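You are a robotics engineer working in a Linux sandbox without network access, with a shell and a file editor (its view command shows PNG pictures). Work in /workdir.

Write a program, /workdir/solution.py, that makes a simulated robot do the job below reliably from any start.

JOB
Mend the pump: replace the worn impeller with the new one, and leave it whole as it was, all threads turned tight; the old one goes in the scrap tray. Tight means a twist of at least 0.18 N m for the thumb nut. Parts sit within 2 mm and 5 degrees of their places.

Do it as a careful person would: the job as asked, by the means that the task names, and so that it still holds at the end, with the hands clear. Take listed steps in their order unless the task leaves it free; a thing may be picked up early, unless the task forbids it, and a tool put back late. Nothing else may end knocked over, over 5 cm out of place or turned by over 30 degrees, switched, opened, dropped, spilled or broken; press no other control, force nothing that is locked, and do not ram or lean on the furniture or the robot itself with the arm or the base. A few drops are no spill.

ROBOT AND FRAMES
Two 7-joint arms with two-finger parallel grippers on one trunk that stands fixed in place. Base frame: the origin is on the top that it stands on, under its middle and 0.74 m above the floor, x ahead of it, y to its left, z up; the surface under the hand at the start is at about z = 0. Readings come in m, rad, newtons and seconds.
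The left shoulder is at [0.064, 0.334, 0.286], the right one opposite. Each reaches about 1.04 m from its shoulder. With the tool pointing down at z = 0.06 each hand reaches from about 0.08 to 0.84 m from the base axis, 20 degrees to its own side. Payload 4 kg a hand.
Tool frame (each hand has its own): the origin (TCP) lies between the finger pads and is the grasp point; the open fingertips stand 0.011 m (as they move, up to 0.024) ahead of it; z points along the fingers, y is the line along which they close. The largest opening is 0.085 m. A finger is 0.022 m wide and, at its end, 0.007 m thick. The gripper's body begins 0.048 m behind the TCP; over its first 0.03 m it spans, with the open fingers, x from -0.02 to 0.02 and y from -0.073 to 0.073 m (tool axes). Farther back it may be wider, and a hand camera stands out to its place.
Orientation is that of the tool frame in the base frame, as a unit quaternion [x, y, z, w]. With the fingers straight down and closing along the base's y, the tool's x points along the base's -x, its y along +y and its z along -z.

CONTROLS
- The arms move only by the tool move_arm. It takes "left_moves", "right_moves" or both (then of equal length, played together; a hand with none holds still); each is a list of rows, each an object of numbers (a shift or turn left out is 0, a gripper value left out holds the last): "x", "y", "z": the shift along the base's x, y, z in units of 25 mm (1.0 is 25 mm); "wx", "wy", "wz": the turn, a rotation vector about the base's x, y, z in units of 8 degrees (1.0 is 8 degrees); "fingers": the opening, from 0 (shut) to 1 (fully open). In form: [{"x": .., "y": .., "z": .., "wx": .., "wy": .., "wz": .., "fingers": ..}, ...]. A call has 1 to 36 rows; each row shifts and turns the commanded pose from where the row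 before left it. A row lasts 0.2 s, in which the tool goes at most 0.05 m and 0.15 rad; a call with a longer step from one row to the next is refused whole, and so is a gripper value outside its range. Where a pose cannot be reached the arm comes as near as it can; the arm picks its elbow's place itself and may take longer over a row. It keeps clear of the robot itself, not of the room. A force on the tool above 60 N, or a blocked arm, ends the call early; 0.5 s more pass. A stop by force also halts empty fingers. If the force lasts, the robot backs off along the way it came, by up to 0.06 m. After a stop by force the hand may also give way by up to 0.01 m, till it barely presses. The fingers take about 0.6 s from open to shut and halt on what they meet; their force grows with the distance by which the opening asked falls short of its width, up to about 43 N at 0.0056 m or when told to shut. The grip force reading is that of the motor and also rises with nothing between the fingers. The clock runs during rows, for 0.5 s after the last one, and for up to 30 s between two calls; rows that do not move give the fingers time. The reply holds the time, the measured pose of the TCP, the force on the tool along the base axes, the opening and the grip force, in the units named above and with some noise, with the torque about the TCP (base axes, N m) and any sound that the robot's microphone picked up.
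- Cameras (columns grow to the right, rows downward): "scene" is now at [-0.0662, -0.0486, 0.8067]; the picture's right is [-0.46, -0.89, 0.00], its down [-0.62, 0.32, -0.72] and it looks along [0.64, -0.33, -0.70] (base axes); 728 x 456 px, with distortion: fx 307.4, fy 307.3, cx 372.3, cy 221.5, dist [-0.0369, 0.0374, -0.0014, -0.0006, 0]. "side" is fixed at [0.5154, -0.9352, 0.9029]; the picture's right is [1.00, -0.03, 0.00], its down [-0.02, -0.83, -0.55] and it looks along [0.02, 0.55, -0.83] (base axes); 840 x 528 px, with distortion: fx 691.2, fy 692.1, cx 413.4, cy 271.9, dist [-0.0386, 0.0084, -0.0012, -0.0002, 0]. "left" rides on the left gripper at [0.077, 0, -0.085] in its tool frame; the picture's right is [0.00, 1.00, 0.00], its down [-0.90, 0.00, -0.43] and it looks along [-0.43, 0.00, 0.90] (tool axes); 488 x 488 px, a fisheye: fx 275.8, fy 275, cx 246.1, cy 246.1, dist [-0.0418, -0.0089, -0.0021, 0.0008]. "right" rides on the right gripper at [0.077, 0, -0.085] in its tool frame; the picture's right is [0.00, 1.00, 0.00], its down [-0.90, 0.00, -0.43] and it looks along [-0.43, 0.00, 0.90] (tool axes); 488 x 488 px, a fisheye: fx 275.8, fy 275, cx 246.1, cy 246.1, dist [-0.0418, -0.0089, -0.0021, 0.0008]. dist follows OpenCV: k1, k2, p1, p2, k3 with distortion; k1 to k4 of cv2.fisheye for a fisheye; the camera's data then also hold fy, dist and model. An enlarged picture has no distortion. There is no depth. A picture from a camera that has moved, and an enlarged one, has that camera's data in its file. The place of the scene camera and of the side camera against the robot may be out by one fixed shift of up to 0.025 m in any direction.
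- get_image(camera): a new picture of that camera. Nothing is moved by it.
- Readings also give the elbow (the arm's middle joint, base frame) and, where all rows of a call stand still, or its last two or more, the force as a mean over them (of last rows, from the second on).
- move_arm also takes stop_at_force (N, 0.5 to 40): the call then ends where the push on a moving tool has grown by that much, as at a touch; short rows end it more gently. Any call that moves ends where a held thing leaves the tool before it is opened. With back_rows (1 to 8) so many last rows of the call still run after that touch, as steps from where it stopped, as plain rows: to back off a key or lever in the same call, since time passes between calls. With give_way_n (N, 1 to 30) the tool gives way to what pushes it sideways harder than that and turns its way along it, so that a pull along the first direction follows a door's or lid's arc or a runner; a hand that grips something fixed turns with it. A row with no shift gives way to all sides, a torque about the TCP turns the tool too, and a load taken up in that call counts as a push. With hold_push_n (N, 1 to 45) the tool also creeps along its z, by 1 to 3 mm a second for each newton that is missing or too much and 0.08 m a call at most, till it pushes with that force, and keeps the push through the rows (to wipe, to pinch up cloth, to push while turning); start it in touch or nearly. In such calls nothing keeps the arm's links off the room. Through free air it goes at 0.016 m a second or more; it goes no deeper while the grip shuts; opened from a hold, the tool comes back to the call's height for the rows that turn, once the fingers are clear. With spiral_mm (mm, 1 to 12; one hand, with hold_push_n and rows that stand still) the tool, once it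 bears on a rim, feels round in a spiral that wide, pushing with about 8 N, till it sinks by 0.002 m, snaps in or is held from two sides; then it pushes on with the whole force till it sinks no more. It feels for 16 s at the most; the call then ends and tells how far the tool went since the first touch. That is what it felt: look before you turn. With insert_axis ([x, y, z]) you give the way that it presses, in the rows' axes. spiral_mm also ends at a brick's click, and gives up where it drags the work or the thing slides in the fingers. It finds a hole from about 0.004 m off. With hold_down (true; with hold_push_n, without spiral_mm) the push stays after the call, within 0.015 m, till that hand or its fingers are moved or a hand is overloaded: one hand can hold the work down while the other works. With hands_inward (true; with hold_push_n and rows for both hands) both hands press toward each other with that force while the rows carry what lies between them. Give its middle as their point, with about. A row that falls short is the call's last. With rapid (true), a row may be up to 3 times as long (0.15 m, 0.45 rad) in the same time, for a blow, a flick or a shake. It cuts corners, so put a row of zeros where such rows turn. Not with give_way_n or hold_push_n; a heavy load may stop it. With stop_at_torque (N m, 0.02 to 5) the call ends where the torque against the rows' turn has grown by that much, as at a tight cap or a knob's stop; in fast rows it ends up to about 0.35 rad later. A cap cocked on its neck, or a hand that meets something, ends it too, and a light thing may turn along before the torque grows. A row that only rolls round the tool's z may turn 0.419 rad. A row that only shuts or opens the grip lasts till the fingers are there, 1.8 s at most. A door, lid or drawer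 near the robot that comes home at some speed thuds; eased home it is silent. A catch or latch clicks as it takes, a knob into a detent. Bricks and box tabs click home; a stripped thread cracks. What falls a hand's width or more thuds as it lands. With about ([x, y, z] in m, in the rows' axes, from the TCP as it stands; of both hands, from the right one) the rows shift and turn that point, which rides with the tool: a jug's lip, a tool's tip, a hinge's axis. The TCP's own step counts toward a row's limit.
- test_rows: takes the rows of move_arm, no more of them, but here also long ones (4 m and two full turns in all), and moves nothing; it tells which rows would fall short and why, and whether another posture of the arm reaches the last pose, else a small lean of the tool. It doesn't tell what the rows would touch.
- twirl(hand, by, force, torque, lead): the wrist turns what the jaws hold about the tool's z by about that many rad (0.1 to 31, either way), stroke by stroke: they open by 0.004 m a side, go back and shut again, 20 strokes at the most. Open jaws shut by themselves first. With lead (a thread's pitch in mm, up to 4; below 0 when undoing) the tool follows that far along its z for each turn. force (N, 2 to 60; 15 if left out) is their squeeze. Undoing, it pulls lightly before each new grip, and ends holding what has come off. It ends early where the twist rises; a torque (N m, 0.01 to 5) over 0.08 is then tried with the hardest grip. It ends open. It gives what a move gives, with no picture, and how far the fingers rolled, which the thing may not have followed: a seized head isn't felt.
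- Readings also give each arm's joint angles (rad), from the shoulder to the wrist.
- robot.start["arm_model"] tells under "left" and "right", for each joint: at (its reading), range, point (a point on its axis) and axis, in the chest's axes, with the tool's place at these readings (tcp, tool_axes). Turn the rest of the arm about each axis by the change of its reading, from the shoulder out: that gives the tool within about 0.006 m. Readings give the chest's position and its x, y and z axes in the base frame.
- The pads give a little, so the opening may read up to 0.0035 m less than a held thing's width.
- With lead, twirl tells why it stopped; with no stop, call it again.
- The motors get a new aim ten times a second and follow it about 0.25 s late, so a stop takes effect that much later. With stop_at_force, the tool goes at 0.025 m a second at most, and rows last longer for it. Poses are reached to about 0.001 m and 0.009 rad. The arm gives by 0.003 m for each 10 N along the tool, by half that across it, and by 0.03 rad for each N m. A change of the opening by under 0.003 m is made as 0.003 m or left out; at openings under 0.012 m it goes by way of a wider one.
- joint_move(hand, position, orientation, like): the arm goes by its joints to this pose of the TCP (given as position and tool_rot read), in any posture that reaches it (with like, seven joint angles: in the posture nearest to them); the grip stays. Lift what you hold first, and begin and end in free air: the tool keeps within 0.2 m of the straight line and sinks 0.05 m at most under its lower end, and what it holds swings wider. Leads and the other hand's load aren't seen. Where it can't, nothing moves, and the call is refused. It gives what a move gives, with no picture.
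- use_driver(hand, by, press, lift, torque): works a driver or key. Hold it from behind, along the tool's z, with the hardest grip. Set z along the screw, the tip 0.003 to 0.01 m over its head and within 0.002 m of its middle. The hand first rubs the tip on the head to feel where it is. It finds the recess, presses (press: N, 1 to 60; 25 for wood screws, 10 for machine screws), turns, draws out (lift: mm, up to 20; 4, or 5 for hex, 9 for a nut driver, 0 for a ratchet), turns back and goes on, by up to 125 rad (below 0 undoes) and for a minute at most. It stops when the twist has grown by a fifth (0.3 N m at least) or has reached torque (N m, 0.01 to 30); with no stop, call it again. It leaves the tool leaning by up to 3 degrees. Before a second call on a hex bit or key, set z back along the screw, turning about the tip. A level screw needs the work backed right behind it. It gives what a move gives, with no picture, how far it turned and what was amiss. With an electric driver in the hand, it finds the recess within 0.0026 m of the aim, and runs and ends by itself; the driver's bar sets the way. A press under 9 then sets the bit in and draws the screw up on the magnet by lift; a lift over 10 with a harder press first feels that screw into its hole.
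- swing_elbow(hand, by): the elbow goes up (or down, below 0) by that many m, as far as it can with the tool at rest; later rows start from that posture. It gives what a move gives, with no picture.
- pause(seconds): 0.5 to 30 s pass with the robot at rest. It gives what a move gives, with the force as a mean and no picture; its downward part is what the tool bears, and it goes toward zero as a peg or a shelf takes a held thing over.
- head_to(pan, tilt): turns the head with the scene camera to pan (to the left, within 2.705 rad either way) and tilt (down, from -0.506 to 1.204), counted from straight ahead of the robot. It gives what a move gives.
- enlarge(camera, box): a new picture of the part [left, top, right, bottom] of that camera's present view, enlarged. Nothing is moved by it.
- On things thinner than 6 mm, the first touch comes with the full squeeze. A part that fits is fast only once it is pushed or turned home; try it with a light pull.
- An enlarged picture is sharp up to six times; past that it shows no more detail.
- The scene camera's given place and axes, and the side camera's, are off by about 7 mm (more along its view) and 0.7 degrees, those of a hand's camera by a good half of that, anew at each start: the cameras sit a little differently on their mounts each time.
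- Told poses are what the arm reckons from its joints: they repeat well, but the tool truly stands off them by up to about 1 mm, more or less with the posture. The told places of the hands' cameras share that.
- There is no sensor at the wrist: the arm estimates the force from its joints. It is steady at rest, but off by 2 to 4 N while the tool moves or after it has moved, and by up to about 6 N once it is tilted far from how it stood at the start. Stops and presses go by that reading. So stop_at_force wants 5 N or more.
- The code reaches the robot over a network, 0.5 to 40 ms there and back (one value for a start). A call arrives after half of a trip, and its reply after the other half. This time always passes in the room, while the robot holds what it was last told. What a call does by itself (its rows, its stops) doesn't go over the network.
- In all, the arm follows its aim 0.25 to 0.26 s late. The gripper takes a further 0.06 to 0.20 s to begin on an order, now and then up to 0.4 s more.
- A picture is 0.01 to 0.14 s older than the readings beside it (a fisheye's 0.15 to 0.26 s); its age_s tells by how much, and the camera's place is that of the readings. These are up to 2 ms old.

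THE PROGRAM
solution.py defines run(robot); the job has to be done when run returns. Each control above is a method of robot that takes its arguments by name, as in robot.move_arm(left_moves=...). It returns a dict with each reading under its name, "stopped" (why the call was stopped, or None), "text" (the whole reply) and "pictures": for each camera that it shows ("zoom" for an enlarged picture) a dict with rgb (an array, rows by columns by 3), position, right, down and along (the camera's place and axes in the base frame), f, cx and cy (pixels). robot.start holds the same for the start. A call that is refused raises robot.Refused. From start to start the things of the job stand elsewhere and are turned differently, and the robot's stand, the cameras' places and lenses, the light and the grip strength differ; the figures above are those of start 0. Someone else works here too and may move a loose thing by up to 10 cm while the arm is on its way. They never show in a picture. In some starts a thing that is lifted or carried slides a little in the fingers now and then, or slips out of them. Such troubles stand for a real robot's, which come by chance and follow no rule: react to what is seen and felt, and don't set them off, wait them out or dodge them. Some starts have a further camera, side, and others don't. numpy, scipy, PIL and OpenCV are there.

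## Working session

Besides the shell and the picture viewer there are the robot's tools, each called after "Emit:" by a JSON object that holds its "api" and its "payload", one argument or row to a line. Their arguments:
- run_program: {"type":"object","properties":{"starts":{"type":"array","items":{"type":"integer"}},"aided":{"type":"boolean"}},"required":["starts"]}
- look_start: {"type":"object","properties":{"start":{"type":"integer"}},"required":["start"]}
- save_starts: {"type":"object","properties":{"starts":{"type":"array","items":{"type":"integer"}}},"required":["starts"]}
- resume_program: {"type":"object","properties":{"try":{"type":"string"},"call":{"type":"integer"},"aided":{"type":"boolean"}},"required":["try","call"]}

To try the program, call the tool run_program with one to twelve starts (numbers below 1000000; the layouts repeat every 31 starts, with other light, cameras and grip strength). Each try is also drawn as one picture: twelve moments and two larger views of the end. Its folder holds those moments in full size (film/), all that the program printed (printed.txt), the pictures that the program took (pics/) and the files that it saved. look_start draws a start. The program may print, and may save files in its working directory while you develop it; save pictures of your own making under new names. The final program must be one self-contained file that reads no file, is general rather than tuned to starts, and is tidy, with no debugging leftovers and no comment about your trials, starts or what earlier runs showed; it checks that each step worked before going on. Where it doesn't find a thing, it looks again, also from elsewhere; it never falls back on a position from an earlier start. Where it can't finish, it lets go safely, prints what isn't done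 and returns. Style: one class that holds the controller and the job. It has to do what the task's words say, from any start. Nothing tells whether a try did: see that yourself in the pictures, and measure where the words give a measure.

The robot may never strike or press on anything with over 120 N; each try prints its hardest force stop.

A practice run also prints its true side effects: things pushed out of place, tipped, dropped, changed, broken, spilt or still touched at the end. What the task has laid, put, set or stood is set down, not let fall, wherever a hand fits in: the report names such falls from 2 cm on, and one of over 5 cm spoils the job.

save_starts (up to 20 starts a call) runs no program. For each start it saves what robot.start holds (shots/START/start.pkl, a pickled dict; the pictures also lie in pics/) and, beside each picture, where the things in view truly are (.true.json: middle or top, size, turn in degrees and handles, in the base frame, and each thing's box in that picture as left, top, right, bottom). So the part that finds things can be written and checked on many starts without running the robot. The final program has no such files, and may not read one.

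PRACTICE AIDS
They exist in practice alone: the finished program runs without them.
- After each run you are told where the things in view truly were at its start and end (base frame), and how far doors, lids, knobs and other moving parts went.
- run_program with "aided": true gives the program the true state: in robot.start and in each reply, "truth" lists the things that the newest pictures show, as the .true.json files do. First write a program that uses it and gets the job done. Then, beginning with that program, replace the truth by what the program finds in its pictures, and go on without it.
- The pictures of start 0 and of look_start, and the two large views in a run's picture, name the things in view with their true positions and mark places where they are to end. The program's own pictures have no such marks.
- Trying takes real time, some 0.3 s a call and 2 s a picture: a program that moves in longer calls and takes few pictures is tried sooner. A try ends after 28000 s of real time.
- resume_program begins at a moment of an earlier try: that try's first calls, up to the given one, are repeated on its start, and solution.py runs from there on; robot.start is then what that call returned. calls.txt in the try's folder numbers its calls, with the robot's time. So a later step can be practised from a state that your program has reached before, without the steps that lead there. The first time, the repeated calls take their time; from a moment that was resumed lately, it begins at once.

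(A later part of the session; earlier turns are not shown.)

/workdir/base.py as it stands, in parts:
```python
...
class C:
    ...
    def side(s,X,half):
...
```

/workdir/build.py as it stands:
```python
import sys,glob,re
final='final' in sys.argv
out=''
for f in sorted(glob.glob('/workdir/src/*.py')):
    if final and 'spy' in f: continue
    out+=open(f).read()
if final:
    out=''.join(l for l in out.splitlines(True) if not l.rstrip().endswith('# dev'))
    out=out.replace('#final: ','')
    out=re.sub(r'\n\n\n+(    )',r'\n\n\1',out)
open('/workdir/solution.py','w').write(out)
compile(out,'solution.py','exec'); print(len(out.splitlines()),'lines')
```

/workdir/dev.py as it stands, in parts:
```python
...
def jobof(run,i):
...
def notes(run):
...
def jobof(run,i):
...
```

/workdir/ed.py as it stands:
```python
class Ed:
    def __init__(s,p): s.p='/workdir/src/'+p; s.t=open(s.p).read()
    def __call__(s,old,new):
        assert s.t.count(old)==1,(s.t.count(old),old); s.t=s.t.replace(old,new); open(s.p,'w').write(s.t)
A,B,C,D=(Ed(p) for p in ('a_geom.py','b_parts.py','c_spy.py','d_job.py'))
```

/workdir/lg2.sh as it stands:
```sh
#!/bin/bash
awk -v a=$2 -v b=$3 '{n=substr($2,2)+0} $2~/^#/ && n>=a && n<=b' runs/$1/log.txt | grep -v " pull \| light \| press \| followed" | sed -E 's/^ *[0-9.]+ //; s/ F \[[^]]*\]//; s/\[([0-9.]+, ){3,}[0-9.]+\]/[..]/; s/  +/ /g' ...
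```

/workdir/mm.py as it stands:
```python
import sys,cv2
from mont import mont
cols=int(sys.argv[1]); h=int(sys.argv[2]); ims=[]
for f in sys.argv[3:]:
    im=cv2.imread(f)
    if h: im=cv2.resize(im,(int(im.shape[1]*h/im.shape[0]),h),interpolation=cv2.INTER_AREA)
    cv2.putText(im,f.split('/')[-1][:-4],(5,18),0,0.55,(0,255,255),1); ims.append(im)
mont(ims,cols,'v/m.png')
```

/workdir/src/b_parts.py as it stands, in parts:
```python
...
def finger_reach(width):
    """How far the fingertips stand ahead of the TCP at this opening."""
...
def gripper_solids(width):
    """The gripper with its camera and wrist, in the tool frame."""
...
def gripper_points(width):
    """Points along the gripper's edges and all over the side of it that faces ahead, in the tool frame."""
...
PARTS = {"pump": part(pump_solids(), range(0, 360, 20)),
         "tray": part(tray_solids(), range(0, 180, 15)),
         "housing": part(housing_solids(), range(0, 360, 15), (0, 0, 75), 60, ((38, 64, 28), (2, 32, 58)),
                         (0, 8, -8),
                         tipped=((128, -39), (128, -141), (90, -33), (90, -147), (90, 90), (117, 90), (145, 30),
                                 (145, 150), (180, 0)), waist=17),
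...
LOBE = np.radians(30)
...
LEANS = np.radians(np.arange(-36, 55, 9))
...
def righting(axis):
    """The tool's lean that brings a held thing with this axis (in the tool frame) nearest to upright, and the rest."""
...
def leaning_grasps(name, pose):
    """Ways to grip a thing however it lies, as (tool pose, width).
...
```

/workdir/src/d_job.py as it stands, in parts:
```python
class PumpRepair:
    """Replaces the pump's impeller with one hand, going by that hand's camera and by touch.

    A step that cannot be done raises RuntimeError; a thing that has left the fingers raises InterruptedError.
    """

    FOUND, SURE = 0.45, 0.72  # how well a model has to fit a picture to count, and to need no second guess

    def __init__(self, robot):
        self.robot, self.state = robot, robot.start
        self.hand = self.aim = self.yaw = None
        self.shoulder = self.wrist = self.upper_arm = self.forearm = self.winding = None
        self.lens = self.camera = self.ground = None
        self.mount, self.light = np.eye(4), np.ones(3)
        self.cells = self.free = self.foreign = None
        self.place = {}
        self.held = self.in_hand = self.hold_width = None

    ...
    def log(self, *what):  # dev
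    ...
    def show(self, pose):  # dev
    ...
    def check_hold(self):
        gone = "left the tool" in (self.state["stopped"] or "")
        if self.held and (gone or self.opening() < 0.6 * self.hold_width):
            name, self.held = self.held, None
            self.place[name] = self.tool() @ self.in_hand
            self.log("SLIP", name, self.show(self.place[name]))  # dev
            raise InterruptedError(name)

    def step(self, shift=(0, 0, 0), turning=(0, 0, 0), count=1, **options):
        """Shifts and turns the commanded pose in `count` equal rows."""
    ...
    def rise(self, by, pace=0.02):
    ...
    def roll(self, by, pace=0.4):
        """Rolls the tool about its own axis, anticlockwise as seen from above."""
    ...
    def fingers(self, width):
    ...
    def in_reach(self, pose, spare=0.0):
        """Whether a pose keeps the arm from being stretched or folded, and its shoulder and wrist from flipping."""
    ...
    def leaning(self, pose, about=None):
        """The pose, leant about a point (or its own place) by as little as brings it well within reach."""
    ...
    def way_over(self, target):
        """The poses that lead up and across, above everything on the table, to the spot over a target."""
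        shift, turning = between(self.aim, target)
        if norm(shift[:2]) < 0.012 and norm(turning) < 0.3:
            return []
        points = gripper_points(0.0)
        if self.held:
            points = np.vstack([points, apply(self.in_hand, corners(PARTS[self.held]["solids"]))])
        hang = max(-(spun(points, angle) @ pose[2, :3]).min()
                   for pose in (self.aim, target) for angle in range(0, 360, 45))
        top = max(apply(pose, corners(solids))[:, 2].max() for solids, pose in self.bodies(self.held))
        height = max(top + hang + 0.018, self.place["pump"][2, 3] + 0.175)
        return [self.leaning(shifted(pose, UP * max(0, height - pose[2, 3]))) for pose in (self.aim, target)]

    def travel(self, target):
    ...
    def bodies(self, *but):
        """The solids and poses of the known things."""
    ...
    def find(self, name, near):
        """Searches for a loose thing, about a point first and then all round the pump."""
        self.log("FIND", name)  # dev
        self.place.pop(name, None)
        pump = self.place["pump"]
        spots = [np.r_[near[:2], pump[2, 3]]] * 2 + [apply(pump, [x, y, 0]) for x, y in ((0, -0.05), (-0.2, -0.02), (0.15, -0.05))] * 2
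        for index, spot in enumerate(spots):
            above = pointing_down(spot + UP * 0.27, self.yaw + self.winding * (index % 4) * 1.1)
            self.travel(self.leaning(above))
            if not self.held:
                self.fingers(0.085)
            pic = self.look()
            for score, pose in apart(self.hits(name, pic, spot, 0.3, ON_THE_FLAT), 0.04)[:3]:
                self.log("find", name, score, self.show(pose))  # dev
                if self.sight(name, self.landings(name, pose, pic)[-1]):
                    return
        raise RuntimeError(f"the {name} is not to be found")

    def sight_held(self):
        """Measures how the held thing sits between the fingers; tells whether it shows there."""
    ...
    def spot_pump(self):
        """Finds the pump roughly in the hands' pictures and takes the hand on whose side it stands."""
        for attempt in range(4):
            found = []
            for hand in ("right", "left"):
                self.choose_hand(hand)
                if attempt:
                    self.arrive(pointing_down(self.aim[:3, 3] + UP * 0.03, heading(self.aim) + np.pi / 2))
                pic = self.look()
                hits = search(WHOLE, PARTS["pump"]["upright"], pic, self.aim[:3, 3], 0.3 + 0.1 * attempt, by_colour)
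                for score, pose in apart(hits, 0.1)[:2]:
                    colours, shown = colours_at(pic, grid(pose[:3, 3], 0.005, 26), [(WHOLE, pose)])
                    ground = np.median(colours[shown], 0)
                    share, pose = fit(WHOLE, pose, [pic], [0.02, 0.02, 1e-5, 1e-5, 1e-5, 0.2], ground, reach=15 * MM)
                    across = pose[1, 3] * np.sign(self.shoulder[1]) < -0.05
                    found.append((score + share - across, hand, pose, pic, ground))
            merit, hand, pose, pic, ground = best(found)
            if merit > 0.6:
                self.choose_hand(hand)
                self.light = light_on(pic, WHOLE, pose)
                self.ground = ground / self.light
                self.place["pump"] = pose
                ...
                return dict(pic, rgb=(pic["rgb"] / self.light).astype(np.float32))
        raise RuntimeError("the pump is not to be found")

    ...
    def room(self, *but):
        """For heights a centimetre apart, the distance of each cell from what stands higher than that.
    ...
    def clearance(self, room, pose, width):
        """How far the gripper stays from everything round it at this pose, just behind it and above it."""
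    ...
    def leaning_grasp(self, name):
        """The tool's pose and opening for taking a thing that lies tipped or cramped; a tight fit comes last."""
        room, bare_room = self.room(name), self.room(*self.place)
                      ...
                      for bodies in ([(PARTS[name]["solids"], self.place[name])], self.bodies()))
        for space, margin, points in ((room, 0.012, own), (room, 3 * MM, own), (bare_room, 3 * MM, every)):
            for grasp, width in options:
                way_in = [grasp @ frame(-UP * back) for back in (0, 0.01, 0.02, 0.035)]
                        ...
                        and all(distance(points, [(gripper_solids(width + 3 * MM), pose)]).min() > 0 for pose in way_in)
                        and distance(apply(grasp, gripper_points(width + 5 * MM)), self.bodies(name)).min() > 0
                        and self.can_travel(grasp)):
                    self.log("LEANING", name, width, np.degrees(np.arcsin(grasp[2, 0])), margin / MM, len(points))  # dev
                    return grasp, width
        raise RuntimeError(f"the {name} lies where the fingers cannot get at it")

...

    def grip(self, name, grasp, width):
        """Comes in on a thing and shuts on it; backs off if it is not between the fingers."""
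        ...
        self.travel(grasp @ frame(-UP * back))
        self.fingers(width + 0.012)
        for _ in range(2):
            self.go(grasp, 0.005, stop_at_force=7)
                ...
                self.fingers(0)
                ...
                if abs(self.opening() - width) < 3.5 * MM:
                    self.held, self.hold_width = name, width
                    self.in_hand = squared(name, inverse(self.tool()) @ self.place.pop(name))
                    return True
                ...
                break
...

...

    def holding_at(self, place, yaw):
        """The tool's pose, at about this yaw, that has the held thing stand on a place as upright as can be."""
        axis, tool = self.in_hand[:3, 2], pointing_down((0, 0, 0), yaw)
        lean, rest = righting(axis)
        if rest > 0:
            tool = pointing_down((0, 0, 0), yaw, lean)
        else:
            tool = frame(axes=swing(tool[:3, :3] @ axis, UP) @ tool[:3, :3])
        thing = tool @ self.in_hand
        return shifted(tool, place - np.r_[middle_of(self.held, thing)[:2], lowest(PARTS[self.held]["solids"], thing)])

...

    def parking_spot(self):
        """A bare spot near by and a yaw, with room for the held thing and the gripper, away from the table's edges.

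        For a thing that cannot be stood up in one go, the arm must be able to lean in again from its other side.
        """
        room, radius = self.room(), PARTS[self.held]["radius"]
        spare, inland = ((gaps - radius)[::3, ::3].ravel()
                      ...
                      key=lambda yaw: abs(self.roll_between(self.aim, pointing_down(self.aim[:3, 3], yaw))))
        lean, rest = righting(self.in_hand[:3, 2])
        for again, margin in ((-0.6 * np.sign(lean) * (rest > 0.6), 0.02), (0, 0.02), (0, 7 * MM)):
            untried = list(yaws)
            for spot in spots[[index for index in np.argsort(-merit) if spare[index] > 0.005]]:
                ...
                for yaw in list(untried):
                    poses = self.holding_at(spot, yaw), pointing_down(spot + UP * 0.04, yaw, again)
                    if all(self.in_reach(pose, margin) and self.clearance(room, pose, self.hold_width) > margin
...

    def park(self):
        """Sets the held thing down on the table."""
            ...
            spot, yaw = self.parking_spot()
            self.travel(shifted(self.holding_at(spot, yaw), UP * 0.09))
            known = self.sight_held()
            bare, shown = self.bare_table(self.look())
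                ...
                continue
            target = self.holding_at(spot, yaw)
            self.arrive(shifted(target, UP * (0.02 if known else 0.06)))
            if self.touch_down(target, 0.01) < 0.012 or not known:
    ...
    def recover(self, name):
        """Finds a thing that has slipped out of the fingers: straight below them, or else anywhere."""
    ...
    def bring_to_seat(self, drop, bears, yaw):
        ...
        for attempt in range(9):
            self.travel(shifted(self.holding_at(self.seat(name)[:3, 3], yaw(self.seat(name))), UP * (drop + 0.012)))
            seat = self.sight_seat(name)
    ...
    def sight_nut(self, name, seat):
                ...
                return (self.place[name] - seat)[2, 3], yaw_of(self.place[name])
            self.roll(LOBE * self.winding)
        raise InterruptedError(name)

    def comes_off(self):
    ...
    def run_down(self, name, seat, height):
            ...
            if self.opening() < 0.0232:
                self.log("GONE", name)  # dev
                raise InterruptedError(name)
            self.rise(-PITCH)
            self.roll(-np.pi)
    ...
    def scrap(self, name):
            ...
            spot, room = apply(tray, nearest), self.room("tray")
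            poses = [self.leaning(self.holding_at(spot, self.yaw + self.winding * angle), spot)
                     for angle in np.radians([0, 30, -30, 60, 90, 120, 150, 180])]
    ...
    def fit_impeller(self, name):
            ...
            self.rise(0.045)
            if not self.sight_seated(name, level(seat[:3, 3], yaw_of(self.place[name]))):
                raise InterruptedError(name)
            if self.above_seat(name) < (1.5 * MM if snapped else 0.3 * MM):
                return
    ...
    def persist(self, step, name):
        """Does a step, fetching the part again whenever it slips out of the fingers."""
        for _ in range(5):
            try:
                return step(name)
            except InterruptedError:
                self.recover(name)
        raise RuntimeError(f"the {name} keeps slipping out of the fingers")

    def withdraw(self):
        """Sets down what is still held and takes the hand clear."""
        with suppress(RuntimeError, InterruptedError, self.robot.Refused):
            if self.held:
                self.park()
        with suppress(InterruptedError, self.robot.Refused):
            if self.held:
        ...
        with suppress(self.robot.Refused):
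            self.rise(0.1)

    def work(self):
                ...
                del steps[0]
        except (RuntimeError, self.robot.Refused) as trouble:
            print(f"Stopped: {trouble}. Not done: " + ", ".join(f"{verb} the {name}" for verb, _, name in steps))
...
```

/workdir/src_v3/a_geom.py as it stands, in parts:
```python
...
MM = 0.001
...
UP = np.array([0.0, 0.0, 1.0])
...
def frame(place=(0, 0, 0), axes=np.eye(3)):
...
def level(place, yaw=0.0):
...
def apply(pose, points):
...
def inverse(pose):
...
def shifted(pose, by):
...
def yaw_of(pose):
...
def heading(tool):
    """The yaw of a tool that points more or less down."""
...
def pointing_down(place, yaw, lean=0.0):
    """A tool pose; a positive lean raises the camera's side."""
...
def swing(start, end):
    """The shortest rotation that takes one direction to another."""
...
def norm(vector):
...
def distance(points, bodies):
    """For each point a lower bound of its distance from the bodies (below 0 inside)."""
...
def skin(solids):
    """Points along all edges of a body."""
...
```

View /workdir/v/m.png

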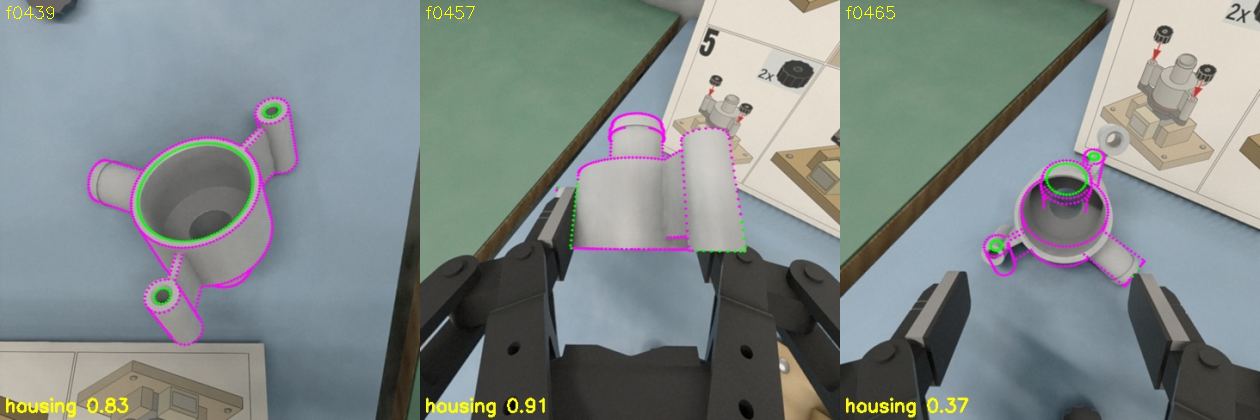

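```bash
cd /workdir && cat > /tmp/e4.py <<'EOF'
import sys; sys.path.insert(0,'/workdir')
from ed import *
D('''    A step that cannot be done raises RuntimeError; a thing that has left the fingers raises InterruptedError.
''','''    A hitch raises RuntimeError, a thing that has left the fingers InterruptedError, and one that is lost LookupError.
''')
D('''self.held = self.in_hand = self.hold_width = None''','''self.held = self.in_hand = self.hold_width = self.hold_lean = None''')
D('''top + hang + 0.018''','''top + hang + 0.028''')
D('''UP * (drop + 0.012)''','''UP * (drop + 0.025)''')
D('''raise RuntimeError(f"the {name} is not to be found")''','''raise LookupError(f"the {name} is not to be found")''')
D('''raise RuntimeError("the pump is not to be found")''','''raise LookupError("the pump is not to be found")''')
D('''        """The tool's pose and opening for taking a thing that lies tipped or cramped; a tight fit comes last."""''',
  '''        """The pose, width and play for gripping a thing that lies tipped or cramped; a tight fit comes last."""''')
D('''        for space, margin, points in ((room, 0.012, own), (room, 3 * MM, own), (bare_room, 3 * MM, every)):
''','''        for space, margin, points, play in ((room, 0.012, own, 0.012), (room, 3 * MM, own, 0.012),
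                                            (bare_room, 3 * MM, every, 6 * MM)):
''')
D('''gripper_points(width + 5 * MM)), self.bodies(name))''','''gripper_points(width + play)), self.bodies(name))''')
D('''                    return grasp, width
''','''                    return grasp, width, play
''')
D('''    def grip(self, name, grasp, width):''','''    def grip(self, name, grasp, width, play=0.012):''')
D('''        self.fingers(width + 0.012)
        for _ in range(2):''','''        self.fingers(width + play)
        for _ in range(2):''')
D('''                    self.held, self.hold_width = name, width
''','''                    self.held, self.hold_width, self.hold_lean = name, width, np.arcsin(grasp[2, 0])
''')
D('''                self.fingers(width + 0.012)
                break''','''                self.fingers(width + play)
                break''')
D('''    def holding_at(self, place, yaw):
        """The tool's pose, at about this yaw, that has the held thing stand on a place as upright as can be."""
        axis, tool = self.in_hand[:3, 2], pointing_down((0, 0, 0), yaw)
        lean, rest = righting(axis)
        if rest > 0:
            tool = pointing_down((0, 0, 0), yaw, lean)
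        else:
            tool = frame(axes=swing(tool[:3, :3] @ axis, UP) @ tool[:3, :3])
''','''    def holding_at(self, place, yaw, lean=None):
        """The tool's pose, at about this yaw, that has the held thing rest on a place: upright, or with this lean."""
        tool = pointing_down((0, 0, 0), yaw, lean or 0.0)
        if lean is None:
            tool = frame(axes=swing(tool[:3, :3] @ self.in_hand[:3, 2], UP) @ tool[:3, :3])
''')
D('''    def parking_spot(self):
        """A bare spot near by and a yaw, with room for the held thing and the gripper, away from the table's edges.

        For a thing that cannot be stood up in one go, the arm must be able to lean in again from its other side.
        """
''','''    def parking_leans(self):
        """The tool's leans for setting the held thing down and for taking it up again.

        It is stood up as far as the wrist allows; if that takes a better grip, it is laid down as it lay.
        """
        lean, rest = righting(self.in_hand[:3, 2])
        if rest < 0.75:
            return lean if rest else None, 0.0
        again = LEANS[0] if lean > 0 else LEANS[-1]
        return self.hold_lean if rest - abs(again - self.hold_lean) < 0.75 else lean, again

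    def parking_spot(self):
        """A bare spot near by and a yaw, with room for the held thing and the gripper, away from the table's edges."""
''')
D('''        lean, rest = righting(self.in_hand[:3, 2])
        for again, margin in ((-0.6 * np.sign(lean) * (rest > 0.6), 0.02), (0, 0.02), (0, 7 * MM)):
''','''        lean, lean_again = self.parking_leans()
        for again, margin in ((lean_again, 0.02), (0, 0.02), (0, 7 * MM)):
''')
D('''poses = self.holding_at(spot, yaw), pointing_down''','''poses = self.holding_at(spot, yaw, lean), pointing_down''')
D('''            self.travel(shifted(self.holding_at(spot, yaw), UP * 0.09))
''','''            self.travel(shifted(self.holding_at(spot, yaw, self.parking_leans()[0]), UP * 0.09))
''')
D('''            target = self.holding_at(spot, yaw)
''','''            target = self.holding_at(spot, yaw, self.parking_leans()[0])
''')
D('''self.holding_at(spot, self.yaw + self.winding * angle), spot)''','''self.holding_at(spot, self.yaw + self.winding * angle, 0.0), spot)''')
D('''        """Does a step, fetching the part again whenever it slips out of the fingers."""
        for _ in range(5):
            try:
                return step(name)
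            except InterruptedError:
                self.recover(name)
        raise RuntimeError(f"the {name} keeps slipping out of the fingers")

    def withdraw(self):
        """Sets down what is still held and takes the hand clear."""
        with suppress(RuntimeError, InterruptedError, self.robot.Refused):
            if self.held:
                self.park()
''','''        """Does a step; fetches the part again when it slips out of the fingers, and begins afresh after a hitch."""
        trouble = None
        for _ in range(6):
            try:
                if isinstance(trouble, InterruptedError):
                    self.recover(name)
                elif trouble:
                    self.put_aside()
                return step(name)
            except InterruptedError as slip:
                trouble = slip
            except RuntimeError as hitch:
                self.log("HITCH", str(hitch))  # dev
                trouble = hitch
        raise RuntimeError(trouble)

    def put_aside(self):
        """Lifts the hand and sets down what it still holds."""
        self.rise(0.03)
        if self.held:
            self.sight_held()
            self.park()

    def withdraw(self):
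        """Lets go of everything and takes the hand clear."""
        with suppress(RuntimeError, InterruptedError, LookupError, self.robot.Refused):
            self.put_aside()
''')
D('''            self.rise(0.1)
''','''            self.rise(0.07)
''')
D('''except (RuntimeError, self.robot.Refused) as trouble:''','''except (RuntimeError, LookupError, self.robot.Refused) as trouble:''')
D('''            self.log("SLIP", name, self.show(self.place[name]))  # dev
            raise InterruptedError(name)
''','''            self.log("SLIP", name, self.show(self.place[name]))  # dev
            raise InterruptedError(f"the {name} slips out of the fingers")
''')
D('''            self.roll(LOBE * self.winding)
        raise InterruptedError(name)
''','''            self.roll(LOBE * self.winding)
        raise InterruptedError(f"the {name} does not show on its stud")
''')
D('''                self.log("GONE", name)  # dev
                raise InterruptedError(name)
''','''                self.log("GONE", name)  # dev
                raise InterruptedError(f"the {name} does not stay on its stud")
''')
D('''yaw_of(self.place[name]))):
                raise InterruptedError(name)
''','''yaw_of(self.place[name]))):
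                raise InterruptedError(f"the {name} does not show on the shaft")
''')
EOF
python3 /tmp/e4.py && python3 build.py && grep -n "self.place.pop\|self.place\[name\]" src/d_job.py | wc -l; ./lg2.sh 032_start15 339 360; ./lg2.sh 032_start12 490 500
```

```text
1691 lines
28
#339 DROP worn impeller | [ 594.5 -452.6 183.6] yaw 45 w 14.1 j7 -1.77 el [ 0.34 -0.29 0.59] 
#339 . | [ 651.9 -497.5 182.5] yaw 45 w 0.0 j7 -1.752 el [ 0.37 -0.32 0.56] the held thing left the tool
#339 SLIP worn impeller [[ 75.1 11.3 143.4] tilt 4.4 yaw 0.3] | [ 651.9 -497.5 182.5] yaw 45 w 0.0 j7 -1.752 el [ 0.37 -0.32 0.56] the held thing left the tool
#343 sight worn impeller [[69.2 14. 16. ] tilt 0.0 yaw 45.4] 0.0 [0.0, 0.01] | [ 651.8 -497.3 213. ] yaw 45 w 24.8 j7 -1.773 el [ 0.37 -0.33 0.57] 
#343 FIND worn impeller | [ 651.8 -497.3 213. ] yaw 45 w 24.8 j7 -1.773 el [ 0.37 -0.33 0.57] 
#347 find worn impeller 0.73 [[251. 131.8 20.7] tilt 127.0 yaw -15.1] | [ 654.5 -497.3 270.4] yaw 45 w 85.1 j7 -1.847 el [ 0.38 -0.35 0.56] 
#349 sight worn impeller [[250.6 130.8 20.5] tilt 128.0 yaw -19.5] 0.66 [..] | [ 654.5 -497.3 270.4] yaw 45 w 85.1 j7 -1.847 el [ 0.38 -0.35 0.56] 
#349 grasp worn impeller 0 5.6 | [ 654.5 -497.3 270.4] yaw 45 w 85.1 j7 -1.847 el [ 0.38 -0.35 0.56] 
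#355 sight worn impeller [[251.4 131.3 19.3] tilt 128.3 yaw -19.9] 0.75 [..] | [ 854.2 -533.7 153.1] yaw 45 w 85.1 j7 -1.848 el [ 0.44 -0.36 0.47] 
#490 DROP first nut | [ 443.1 -320. 181.9] yaw 46 w 25.7 j7 -2.075 el [ 0.2 -0.26 0.68] 
#490 . | [ 513.3 -393.7 181.3] yaw 46 w 0.0 j7 -1.878 el [ 0.27 -0.28 0.65] the held thing left the tool
#490 SLIP first nut [[-50.3 -14.3 156.7] tilt 0.3 yaw -9.2] | [ 513.3 -393.7 181.3] yaw 46 w 0.0 j7 -1.878 el [ 0.27 -0.28 0.65] the held thing left the tool
#494 sight first nut [[-66.7 -21.1 28.6] tilt 90.2 yaw -171.5] 0.86 [..] | [ 513.7 -393.6 210.9] yaw 45 w 36.7 j7 -1.906 el [ 0.25 -0.28 0.66] 
#494 grasp first nut 0 0.0 | [ 513.7 -393.6 210.9] yaw 45 w 36.7 j7 -1.906 el [ 0.25 -0.28 0.66] 
#498 sight first nut [[-67.1 -11.4 29.3] tilt 90.3 yaw -165.8] 0.99 [..] | [ 502.3 -391.3 161.6] yaw 45 w 85.2 j7 -1.871 el [ 0.27 -0.28 0.65] 
```

```bash
cd /workdir && cat > t21.py <<'EOF'
from dev import *
import io
def scene(run,state,n):
    j=jobof(run,state); j.robot.out=io.StringIO(); j.log=lambda *a:None
    note=[x for x in notes(run) if x['n']==n][0]; name=note['name']
    known=[k for k in j.place if k!=name]
    for solids,pose in note['others']:
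        for k in known:
            if len(PARTS[k]['solids'])==len(solids) and PARTS[k]['solids'][0]['colour']==solids[0]['colour']:
                j.place[k]=pose; known.remove(k); break
    j.place[name]=note['best'][0]
    return j,name,note
if __name__=='__main__':
    j,name,note=scene(sys.argv[1],int(sys.argv[2]),int(sys.argv[3]))
    print(name,j.show(j.place[name]),'axis',(inverse(j.place['pump'])@j.place[name])[:3,2].round(2))
    bare=j.room(*j.place); every=np.vstack([apply(p,skin(s)) for s,p in j.bodies()]); seen=set()
    for g,w in leaning_grasps(name,j.place[name]):
        key=(round(np.degrees(np.arcsin(g[2,0]))),round(np.degrees(heading(g)-yaw_of(j.place['pump']))),float(w))
        if key in seen: continue
        seen.add(key)
        way_in=[g@frame(-UP*b) for b in (0,.01,.02,.035)]
        print(key,'reach',j.in_reach(g),'clr %.0f'%(j.clearance(bare,g,w)/MM),'in %.1f'%(min(distance(every,[(gripper_solids(w+3*MM),p)]).min() for p in way_in)/MM),'pts %.1f'%(distance(apply(g,gripper_points(w+6*MM)),j.bodies(name)).min()/MM))
EOF
python3 t21.py 032_start12 6 498 | head -50; python3 t21.py 032_start15 3 355 | head -70 | cut -c1-80; python3 mm.py 2 420 runs/032_start12/f0498.jpg runs/032_start15/f0355.jpg
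```

```text
first nut [[-67.1 -11.4  29.3] tilt 90.3 yaw -165.8] axis [ 1.  0. -0.]
(-18, 180, 0.025500000000000002) reach True clr 148 in -30.9 pts -15.7
(36, 0, 0.025500000000000002) reach True clr 144 in -35.4 pts -14.9
(-27, 180, 0.025500000000000002) reach True clr 146 in -37.8 pts -16.9
(45, 0, 0.025500000000000002) reach True clr 137 in -33.5 pts -12.3
(-36, 180, 0.025500000000000002) reach True clr 144 in -33.6 pts -13.4
(54, 0, 0.025500000000000002) reach True clr 128 in -39.5 pts -15.0
(27, 0, 0.025500000000000002) reach True clr 149 in -37.6 pts -16.6
(-9, 180, 0.025500000000000002) reach True clr 152 in -22.6 pts -12.9
(18, 0, 0.025500000000000002) reach True clr 151 in -29.0 pts -13.8
(0, 180, 0.025500000000000002) reach True clr 153 in -24.7 pts -4.9
(-18, 200, 0.025500000000000002) reach True clr 133 in -30.1 pts -14.5
(-18, 160, 0.025500000000000002) reach True clr 154 in -23.7 pts -16.5
(-27, 200, 0.025500000000000002) reach True clr 120 in -37.7 pts -16.9
(-27, 160, 0.025500000000000002) reach True clr 150 in -26.1 pts -16.9
(36, 20, 0.025500000000000002) reach True clr 117 in -36.7 pts -14.7
(36, -20, 0.025500000000000002) reach True clr 146 in -29.6 pts -13.8
(45, 20, 0.025500000000000002) reach True clr 98 in -32.5 pts -14.1
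(45, -20, 0.025500000000000002) reach True clr 132 in -28.9 pts -14.9
(54, -20, 0.025500000000000002) reach True clr 116 in -24.9 pts -16.5
(54, 20, 0.025500000000000002) reach False clr 73 in -31.4 pts -15.0
(-36, 200, 0.025500000000000002) reach True clr 102 in -35.0 pts -15.1
(-36, 160, 0.025500000000000002) reach True clr 134 in -29.4 pts -13.3
(9, 0, 0.025500000000000002) reach True clr 153 in -25.5 pts -6.9
(9, 180, 0.025500000000000002) reach True clr 157 in -11.7 pts -4.5
(-9, 200, 0.025500000000000002) reach True clr 149 in -21.4 pts -12.9
(27, -20, 0.025500000000000002) reach True clr 151 in -25.8 pts -16.6
(27, 20, 0.025500000000000002) reach True clr 133 in -37.6 pts -16.6
(-9, 160, 0.025500000000000002) reach True clr 157 in -22.8 pts -13.0
(0, 0, 0.025500000000000002) reach True clr 153 in -22.8 pts -5.0
(18, -20, 0.025500000000000002) reach True clr 155 in -23.0 pts -16.9
(18, 20, 0.025500000000000002) reach True clr 145 in -28.2 pts -12.7
(0, 200, 0.025500000000000002) reach True clr 153 in -25.9 pts -8.3
(0, 160, 0.025500000000000002) reach True clr 152 in -24.9 pts -8.4
(18, 180, 0.025500000000000002) reach True clr 155 in -3.2 pts -4.1
(9, -20, 0.025500000000000002) reach True clr 157 in -25.6 pts -11.2
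(9, 20, 0.025500000000000002) reach True clr 152 in -24.3 pts -8.1
(-9, 0, 0.025500000000000002) reach True clr 157 in -10.8 pts -5.2
(9, 200, 0.025500000000000002) reach True clr 157 in -13.2 pts -7.6
(9, 160, 0.025500000000000002) reach True clr 152 in -11.9 pts -8.2
(27, 180, 0.025500000000000002) reach False clr 155 in -1.9 pts -3.5
(0, -20, 0.025500000000000002) reach True clr 154 in -22.7 pts -8.3
(0, 20, 0.025500000000000002) reach True clr 157 in -24.0 pts -6.6
(-18, 0, 0.025500000000000002) reach True clr 155 in -2.5 pts -3.5
(18, 200, 0.025500000000000002) reach False clr 157 in -2.3 pts -7.8
(18, 160, 0.025500000000000002) reach True clr 149 in -3.8 pts -8.5
(36, 180, 0.025500000000000002) reach False clr 155 in -2.6 pts -4.2
(-9, -20, 0.025500000000000002) reach True clr 152 in -10.9 pts -8.4
(-9, 20, 0.025500000000000002) reach True clr 157 in -12.3 pts -7.4
(-27, 0, 0.025500000000000002) reach False clr 155 in -1.9 pts -3.5
worn impeller [[251.4 131.3  19.3] tilt 128.3 yaw -19.9] axis [-0.71 -0.33 -0.62
(-36, 25, 0.04) reach True clr 0 in 1.5 pts 9.9
(54, 205, 0.04) reach False clr 0 in 1.5 pts 2.1
(45, 205, 0.04) reach False clr 0 in 1.5 pts 6.6
(-27, 25, 0.04) reach True clr 0 in 1.5 pts 14.2
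(-36, 45, 0.04) reach True clr 0 in 1.1 pts 14.7
(-36, 5, 0.04) reach True clr 0 in 1.2 pts 9.1
(54, 225, 0.04) reach False clr 0 in 1.1 pts 5.2
(54, 185, 0.04) reach False clr 0 in 1.2 pts 1.5
(36, 205, 0.04) reach True clr 0 in 1.5 pts 9.8
(-18, 25, 0.04) reach False clr 0 in 1.5 pts 15.6
(45, 225, 0.04) reach False clr 0 in 1.1 pts 9.2
(-27, 45, 0.04) reach True clr 0 in 1.1 pts 17.6
(-27, 5, 0.04) reach True clr 0 in 1.2 pts 12.0
(45, 185, 0.04) reach True clr 0 in 1.2 pts 5.7
(27, 205, 0.04) reach True clr 0 in 1.5 pts 13.6
(-9, 25, 0.04) reach False clr 0 in 1.5 pts 19.9
(-18, 45, 0.04) reach False clr 0 in 1.1 pts 21.7
(36, 225, 0.04) reach True clr 0 in 1.1 pts 13.9
(-18, 5, 0.04) reach False clr 0 in 1.2 pts 11.5
(36, 185, 0.04) reach True clr 0 in 1.2 pts 8.2
(18, 205, 0.04) reach False clr 0 in 1.5 pts 16.6
(0, 25, 0.04) reach False clr 0 in 1.5 pts 23.2
(27, 225, 0.04) reach True clr 0 in 1.1 pts 17.6
(-9, 45, 0.04) reach False clr 0 in 1.1 pts 25.8
(27, 185, 0.04) reach True clr 0 in 1.2 pts 12.0
(-9, 5, 0.04) reach False clr 4 in 1.2 pts 15.5
(9, 205, 0.04) reach False clr 0 in 1.5 pts 19.7
(9, 25, 0.04) reach False clr 0 in 1.5 pts 26.9
(0, 45, 0.04) reach False clr 0 in 1.1 pts 30.8
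(18, 225, 0.04) reach False clr 0 in 1.1 pts 22.2
(18, 185, 0.04) reach False clr 0 in 1.2 pts 13.2
(0, 5, 0.04) reach False clr 8 in 1.2 pts 17.5
(0, 205, 0.04) reach False clr 0 in 1.5 pts 23.2
(18, 25, 0.04) reach False clr 0 in 1.5 pts 30.0
(9, 225, 0.04) reach False clr 0 in 1.1 pts 26.2
(9, 185, 0.04) reach False clr 4 in 1.2 pts 15.3
(9, 5, 0.04) reach False clr 6 in 1.2 pts 19.6
(9, 45, 0.04) reach False clr 0 in 1.1 pts 36.1
(-9, 205, 0.04) reach False clr 0 in 1.5 pts 26.9
(0, 225, 0.04) reach False clr 0 in 1.1 pts 30.8
(0, 185, 0.04) reach False clr 4 in 1.2 pts 17.2
(27, 25, 0.04) reach False clr 0 in 1.5 pts 30.3
(18, 5, 0.04) reach False clr 6 in 1.2 pts 22.1
(18, 45, 0.04) reach False clr 0 in 1.1 pts 39.4
(-18, 205, 0.04) reach False clr 0 in 1.5 pts 27.6
(-9, 225, 0.04) reach False clr 0 in 1.1 pts 36.1
(-9, 185, 0.04) reach False clr 6 in 1.2 pts 19.6
(36, 25, 0.04) reach False clr 0 in 1.5 pts 29.1
(27, 45, 0.04) reach False clr 0 in 1.1 pts 39.2
(27, 5, 0.04) reach False clr 6 in 1.2 pts 24.3
(-27, 205, 0.04) reach False clr 0 in 1.5 pts 31.5
(-18, 225, 0.04) reach False clr 0 in 1.1 pts 39.1
(-18, 185, 0.04) reach False clr 6 in 1.2 pts 21.9
(45, 25, 0.04) reach False clr 0 in 1.5 pts 31.3
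(36, 45, 0.04) reach False clr 0 in 1.1 pts 37.0
(36, 5, 0.04) reach False clr 4 in 1.2 pts 24.6
(-36, 205, 0.04) reach False clr 0 in 1.5 pts 29.6
(-27, 225, 0.04) reach False clr 0 in 1.1 pts 36.6
(-27, 185, 0.04) reach False clr 4 in 1.2 pts 21.6
(45, 45, 0.04) reach False clr 0 in 1.1 pts 39.0
(45, 5, 0.04) reach False clr 8 in 1.2 pts 27.0
(-36, 225, 0.04) reach False clr 0 in 1.1 pts 37.0
(-36, 185, 0.04) reach False clr 4 in 1.2 pts 24.6
(54, 25, 0.04) reach False clr 0 in 1.5 pts 30.4
(54, 45, 0.04) reach False clr 0 in 1.1 pts 38.0
(54, 5, 0.04) reach False clr 0 in 1.2 pts 26.4
```

View /workdir/v/m.png

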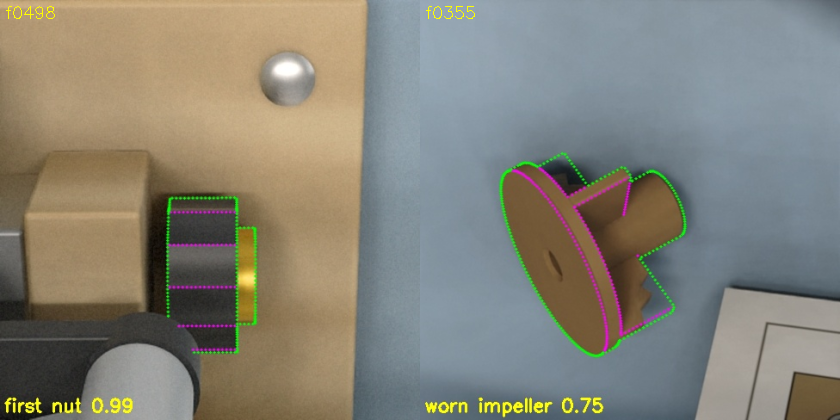

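```bash
cd /workdir && python3 mm.py 3 480 runs/032_start15/map.png $(ls runs/032_start15/pics/*right.png | tail -1) $(ls runs/032_start15/pics/*scene.png | head -1)
```

```text
(no output)
```

View /workdir/v/m.png

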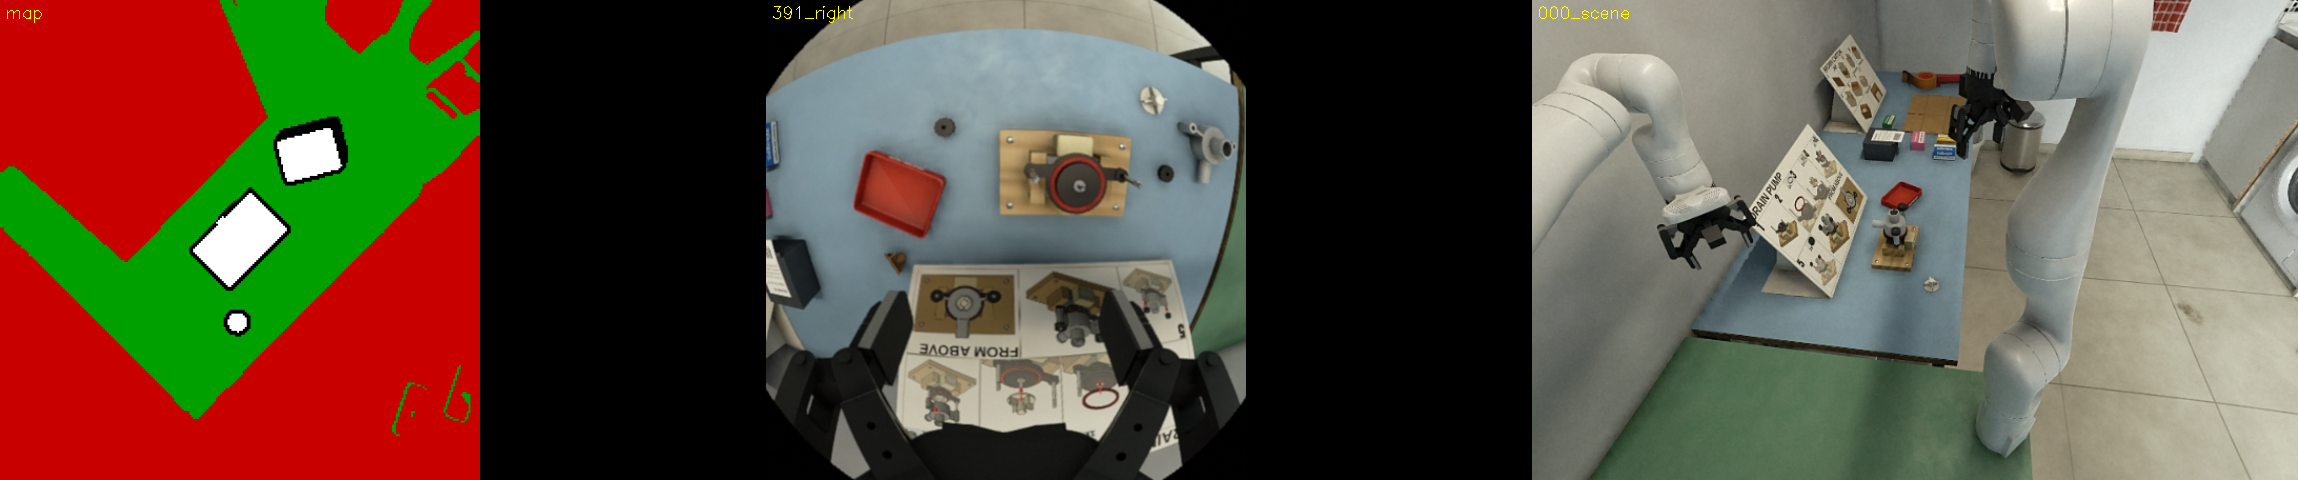

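```bash
cd /workdir && cat > /tmp/e5.py <<'EOF'
import sys; sys.path.insert(0,'/workdir')
from ed import *
B('''        found += [(merit[i], frame(tips[i] - axes[:, 2] * finger_reach(width), axes), width)
                  for i in usable[np.argsort(-merit[usable])][:24:6]]
''','''        chosen = []
        for i in usable[np.argsort(-merit[usable])]:
            if all(norm(offsets[i] - offsets[other]) > 3.5 * MM for other in chosen):
                chosen.append(i)
        found += [(merit[i], frame(tips[i] - axes[:, 2] * finger_reach(width), axes), width) for i in chosen]
''')
D('''                if (self.clearance(space, grasp, width) > margin
                        and all(distance(points, [(gripper_solids(width + 3 * MM), pose)]).min() > 0 for pose in way_in)
                        and distance(apply(grasp, gripper_points(width + play)), self.bodies(name)).min() > 0
''','''                if (self.clearance(space, grasp, width) > margin
                        and distance(apply(grasp, gripper_points(width + play)), self.bodies(name)).min() > 0
                        and all(distance(points, [(gripper_solids(width + 3 * MM), pose)]).min() > 0 for pose in way_in)
''')
D('''        self.place.pop(name, None)
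        pump = self.place["pump"]
        spots = [np.r_[near[:2], pump[2, 3]]] * 2 + [apply(pump, [x, y, 0]) for x, y in ((0, -0.05), (-0.2, -0.02), (0.15, -0.05))] * 2
        for index, spot in enumerate(spots):
            above = pointing_down(spot + UP * 0.27, self.yaw + self.winding * (index % 4) * 1.1)
            self.travel(self.leaning(above))
            if not self.held:
''','''        pump = self.place["pump"]
        self.place[name] = level(np.r_[near[:2], pump[2, 3]])
        around = apply(pump, [(0, -0.05, 0), (-0.2, -0.02, 0), (0.15, -0.05, 0)])
        for index, spot in enumerate([self.place[name][:3, 3]] * 2 + list(around) * 2):
            above = pointing_down(spot + UP * 0.27, self.yaw + self.winding * (index % 4) * 1.1)
            with suppress(RuntimeError):
                self.travel(self.leaning(above))
            if not self.held:
''')
EOF
python3 /tmp/e5.py && python3 build.py && cat > t22.py <<'EOF'
from t21 import *
for run,st,n in (('032_start12',6,498),('032_start15',3,355),('032_start13',3,306),('032_start17',5,439),('032_start17',5,396),('030_start6',None,None)):
    if n is None:
        st=max(int(f[-5]) for f in glob.glob(f'runs/{run}/state*.pkl')); n=notes(run)[-1]['n']
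    j,name,note=scene(run,st,n); t=time.time()
    G=leaning_grasps(name,j.place[name]); t1=time.time()-t
    try:
        j.can_travel=lambda *a:True
        g,w,play=j.leaning_grasp(name); print(run,name,len(G),'lean %.0f'%np.degrees(np.arcsin(g[2,0])),w,play,((inverse(g)@j.place[name])[:3,3]/MM).round(0),'%.1f %.1f s'%(t1,time.time()-t))
    except RuntimeError as e: print(run,len(G),e,'%.1f s'%(time.time()-t))
EOF
python3 t22.py
```

```text
1695 lines
032_start12 first nut 824 lean 18 0.025500000000000002 0.012 [-4.  0. 18.] 0.2 0.7 s
032_start15 1586 the worn impeller lies where the fingers cannot get at it 1.9 s
032_start13 worn impeller 1572 lean 0 0.04 0.012 [-8.  0. 10.] 0.8 2.0 s
032_start17 housing 453 lean 0 0.058 0.012 [-4.  0.  1.] 1.2 3.8 s
032_start17 housing 452 lean 0 0.058 0.012 [-4.  0.  1.] 1.1 2.3 s
030_start6 worn impeller 2450 lean 0 0.04 0.006 [-4. -0. 18.] 1.2 13.4 s
```

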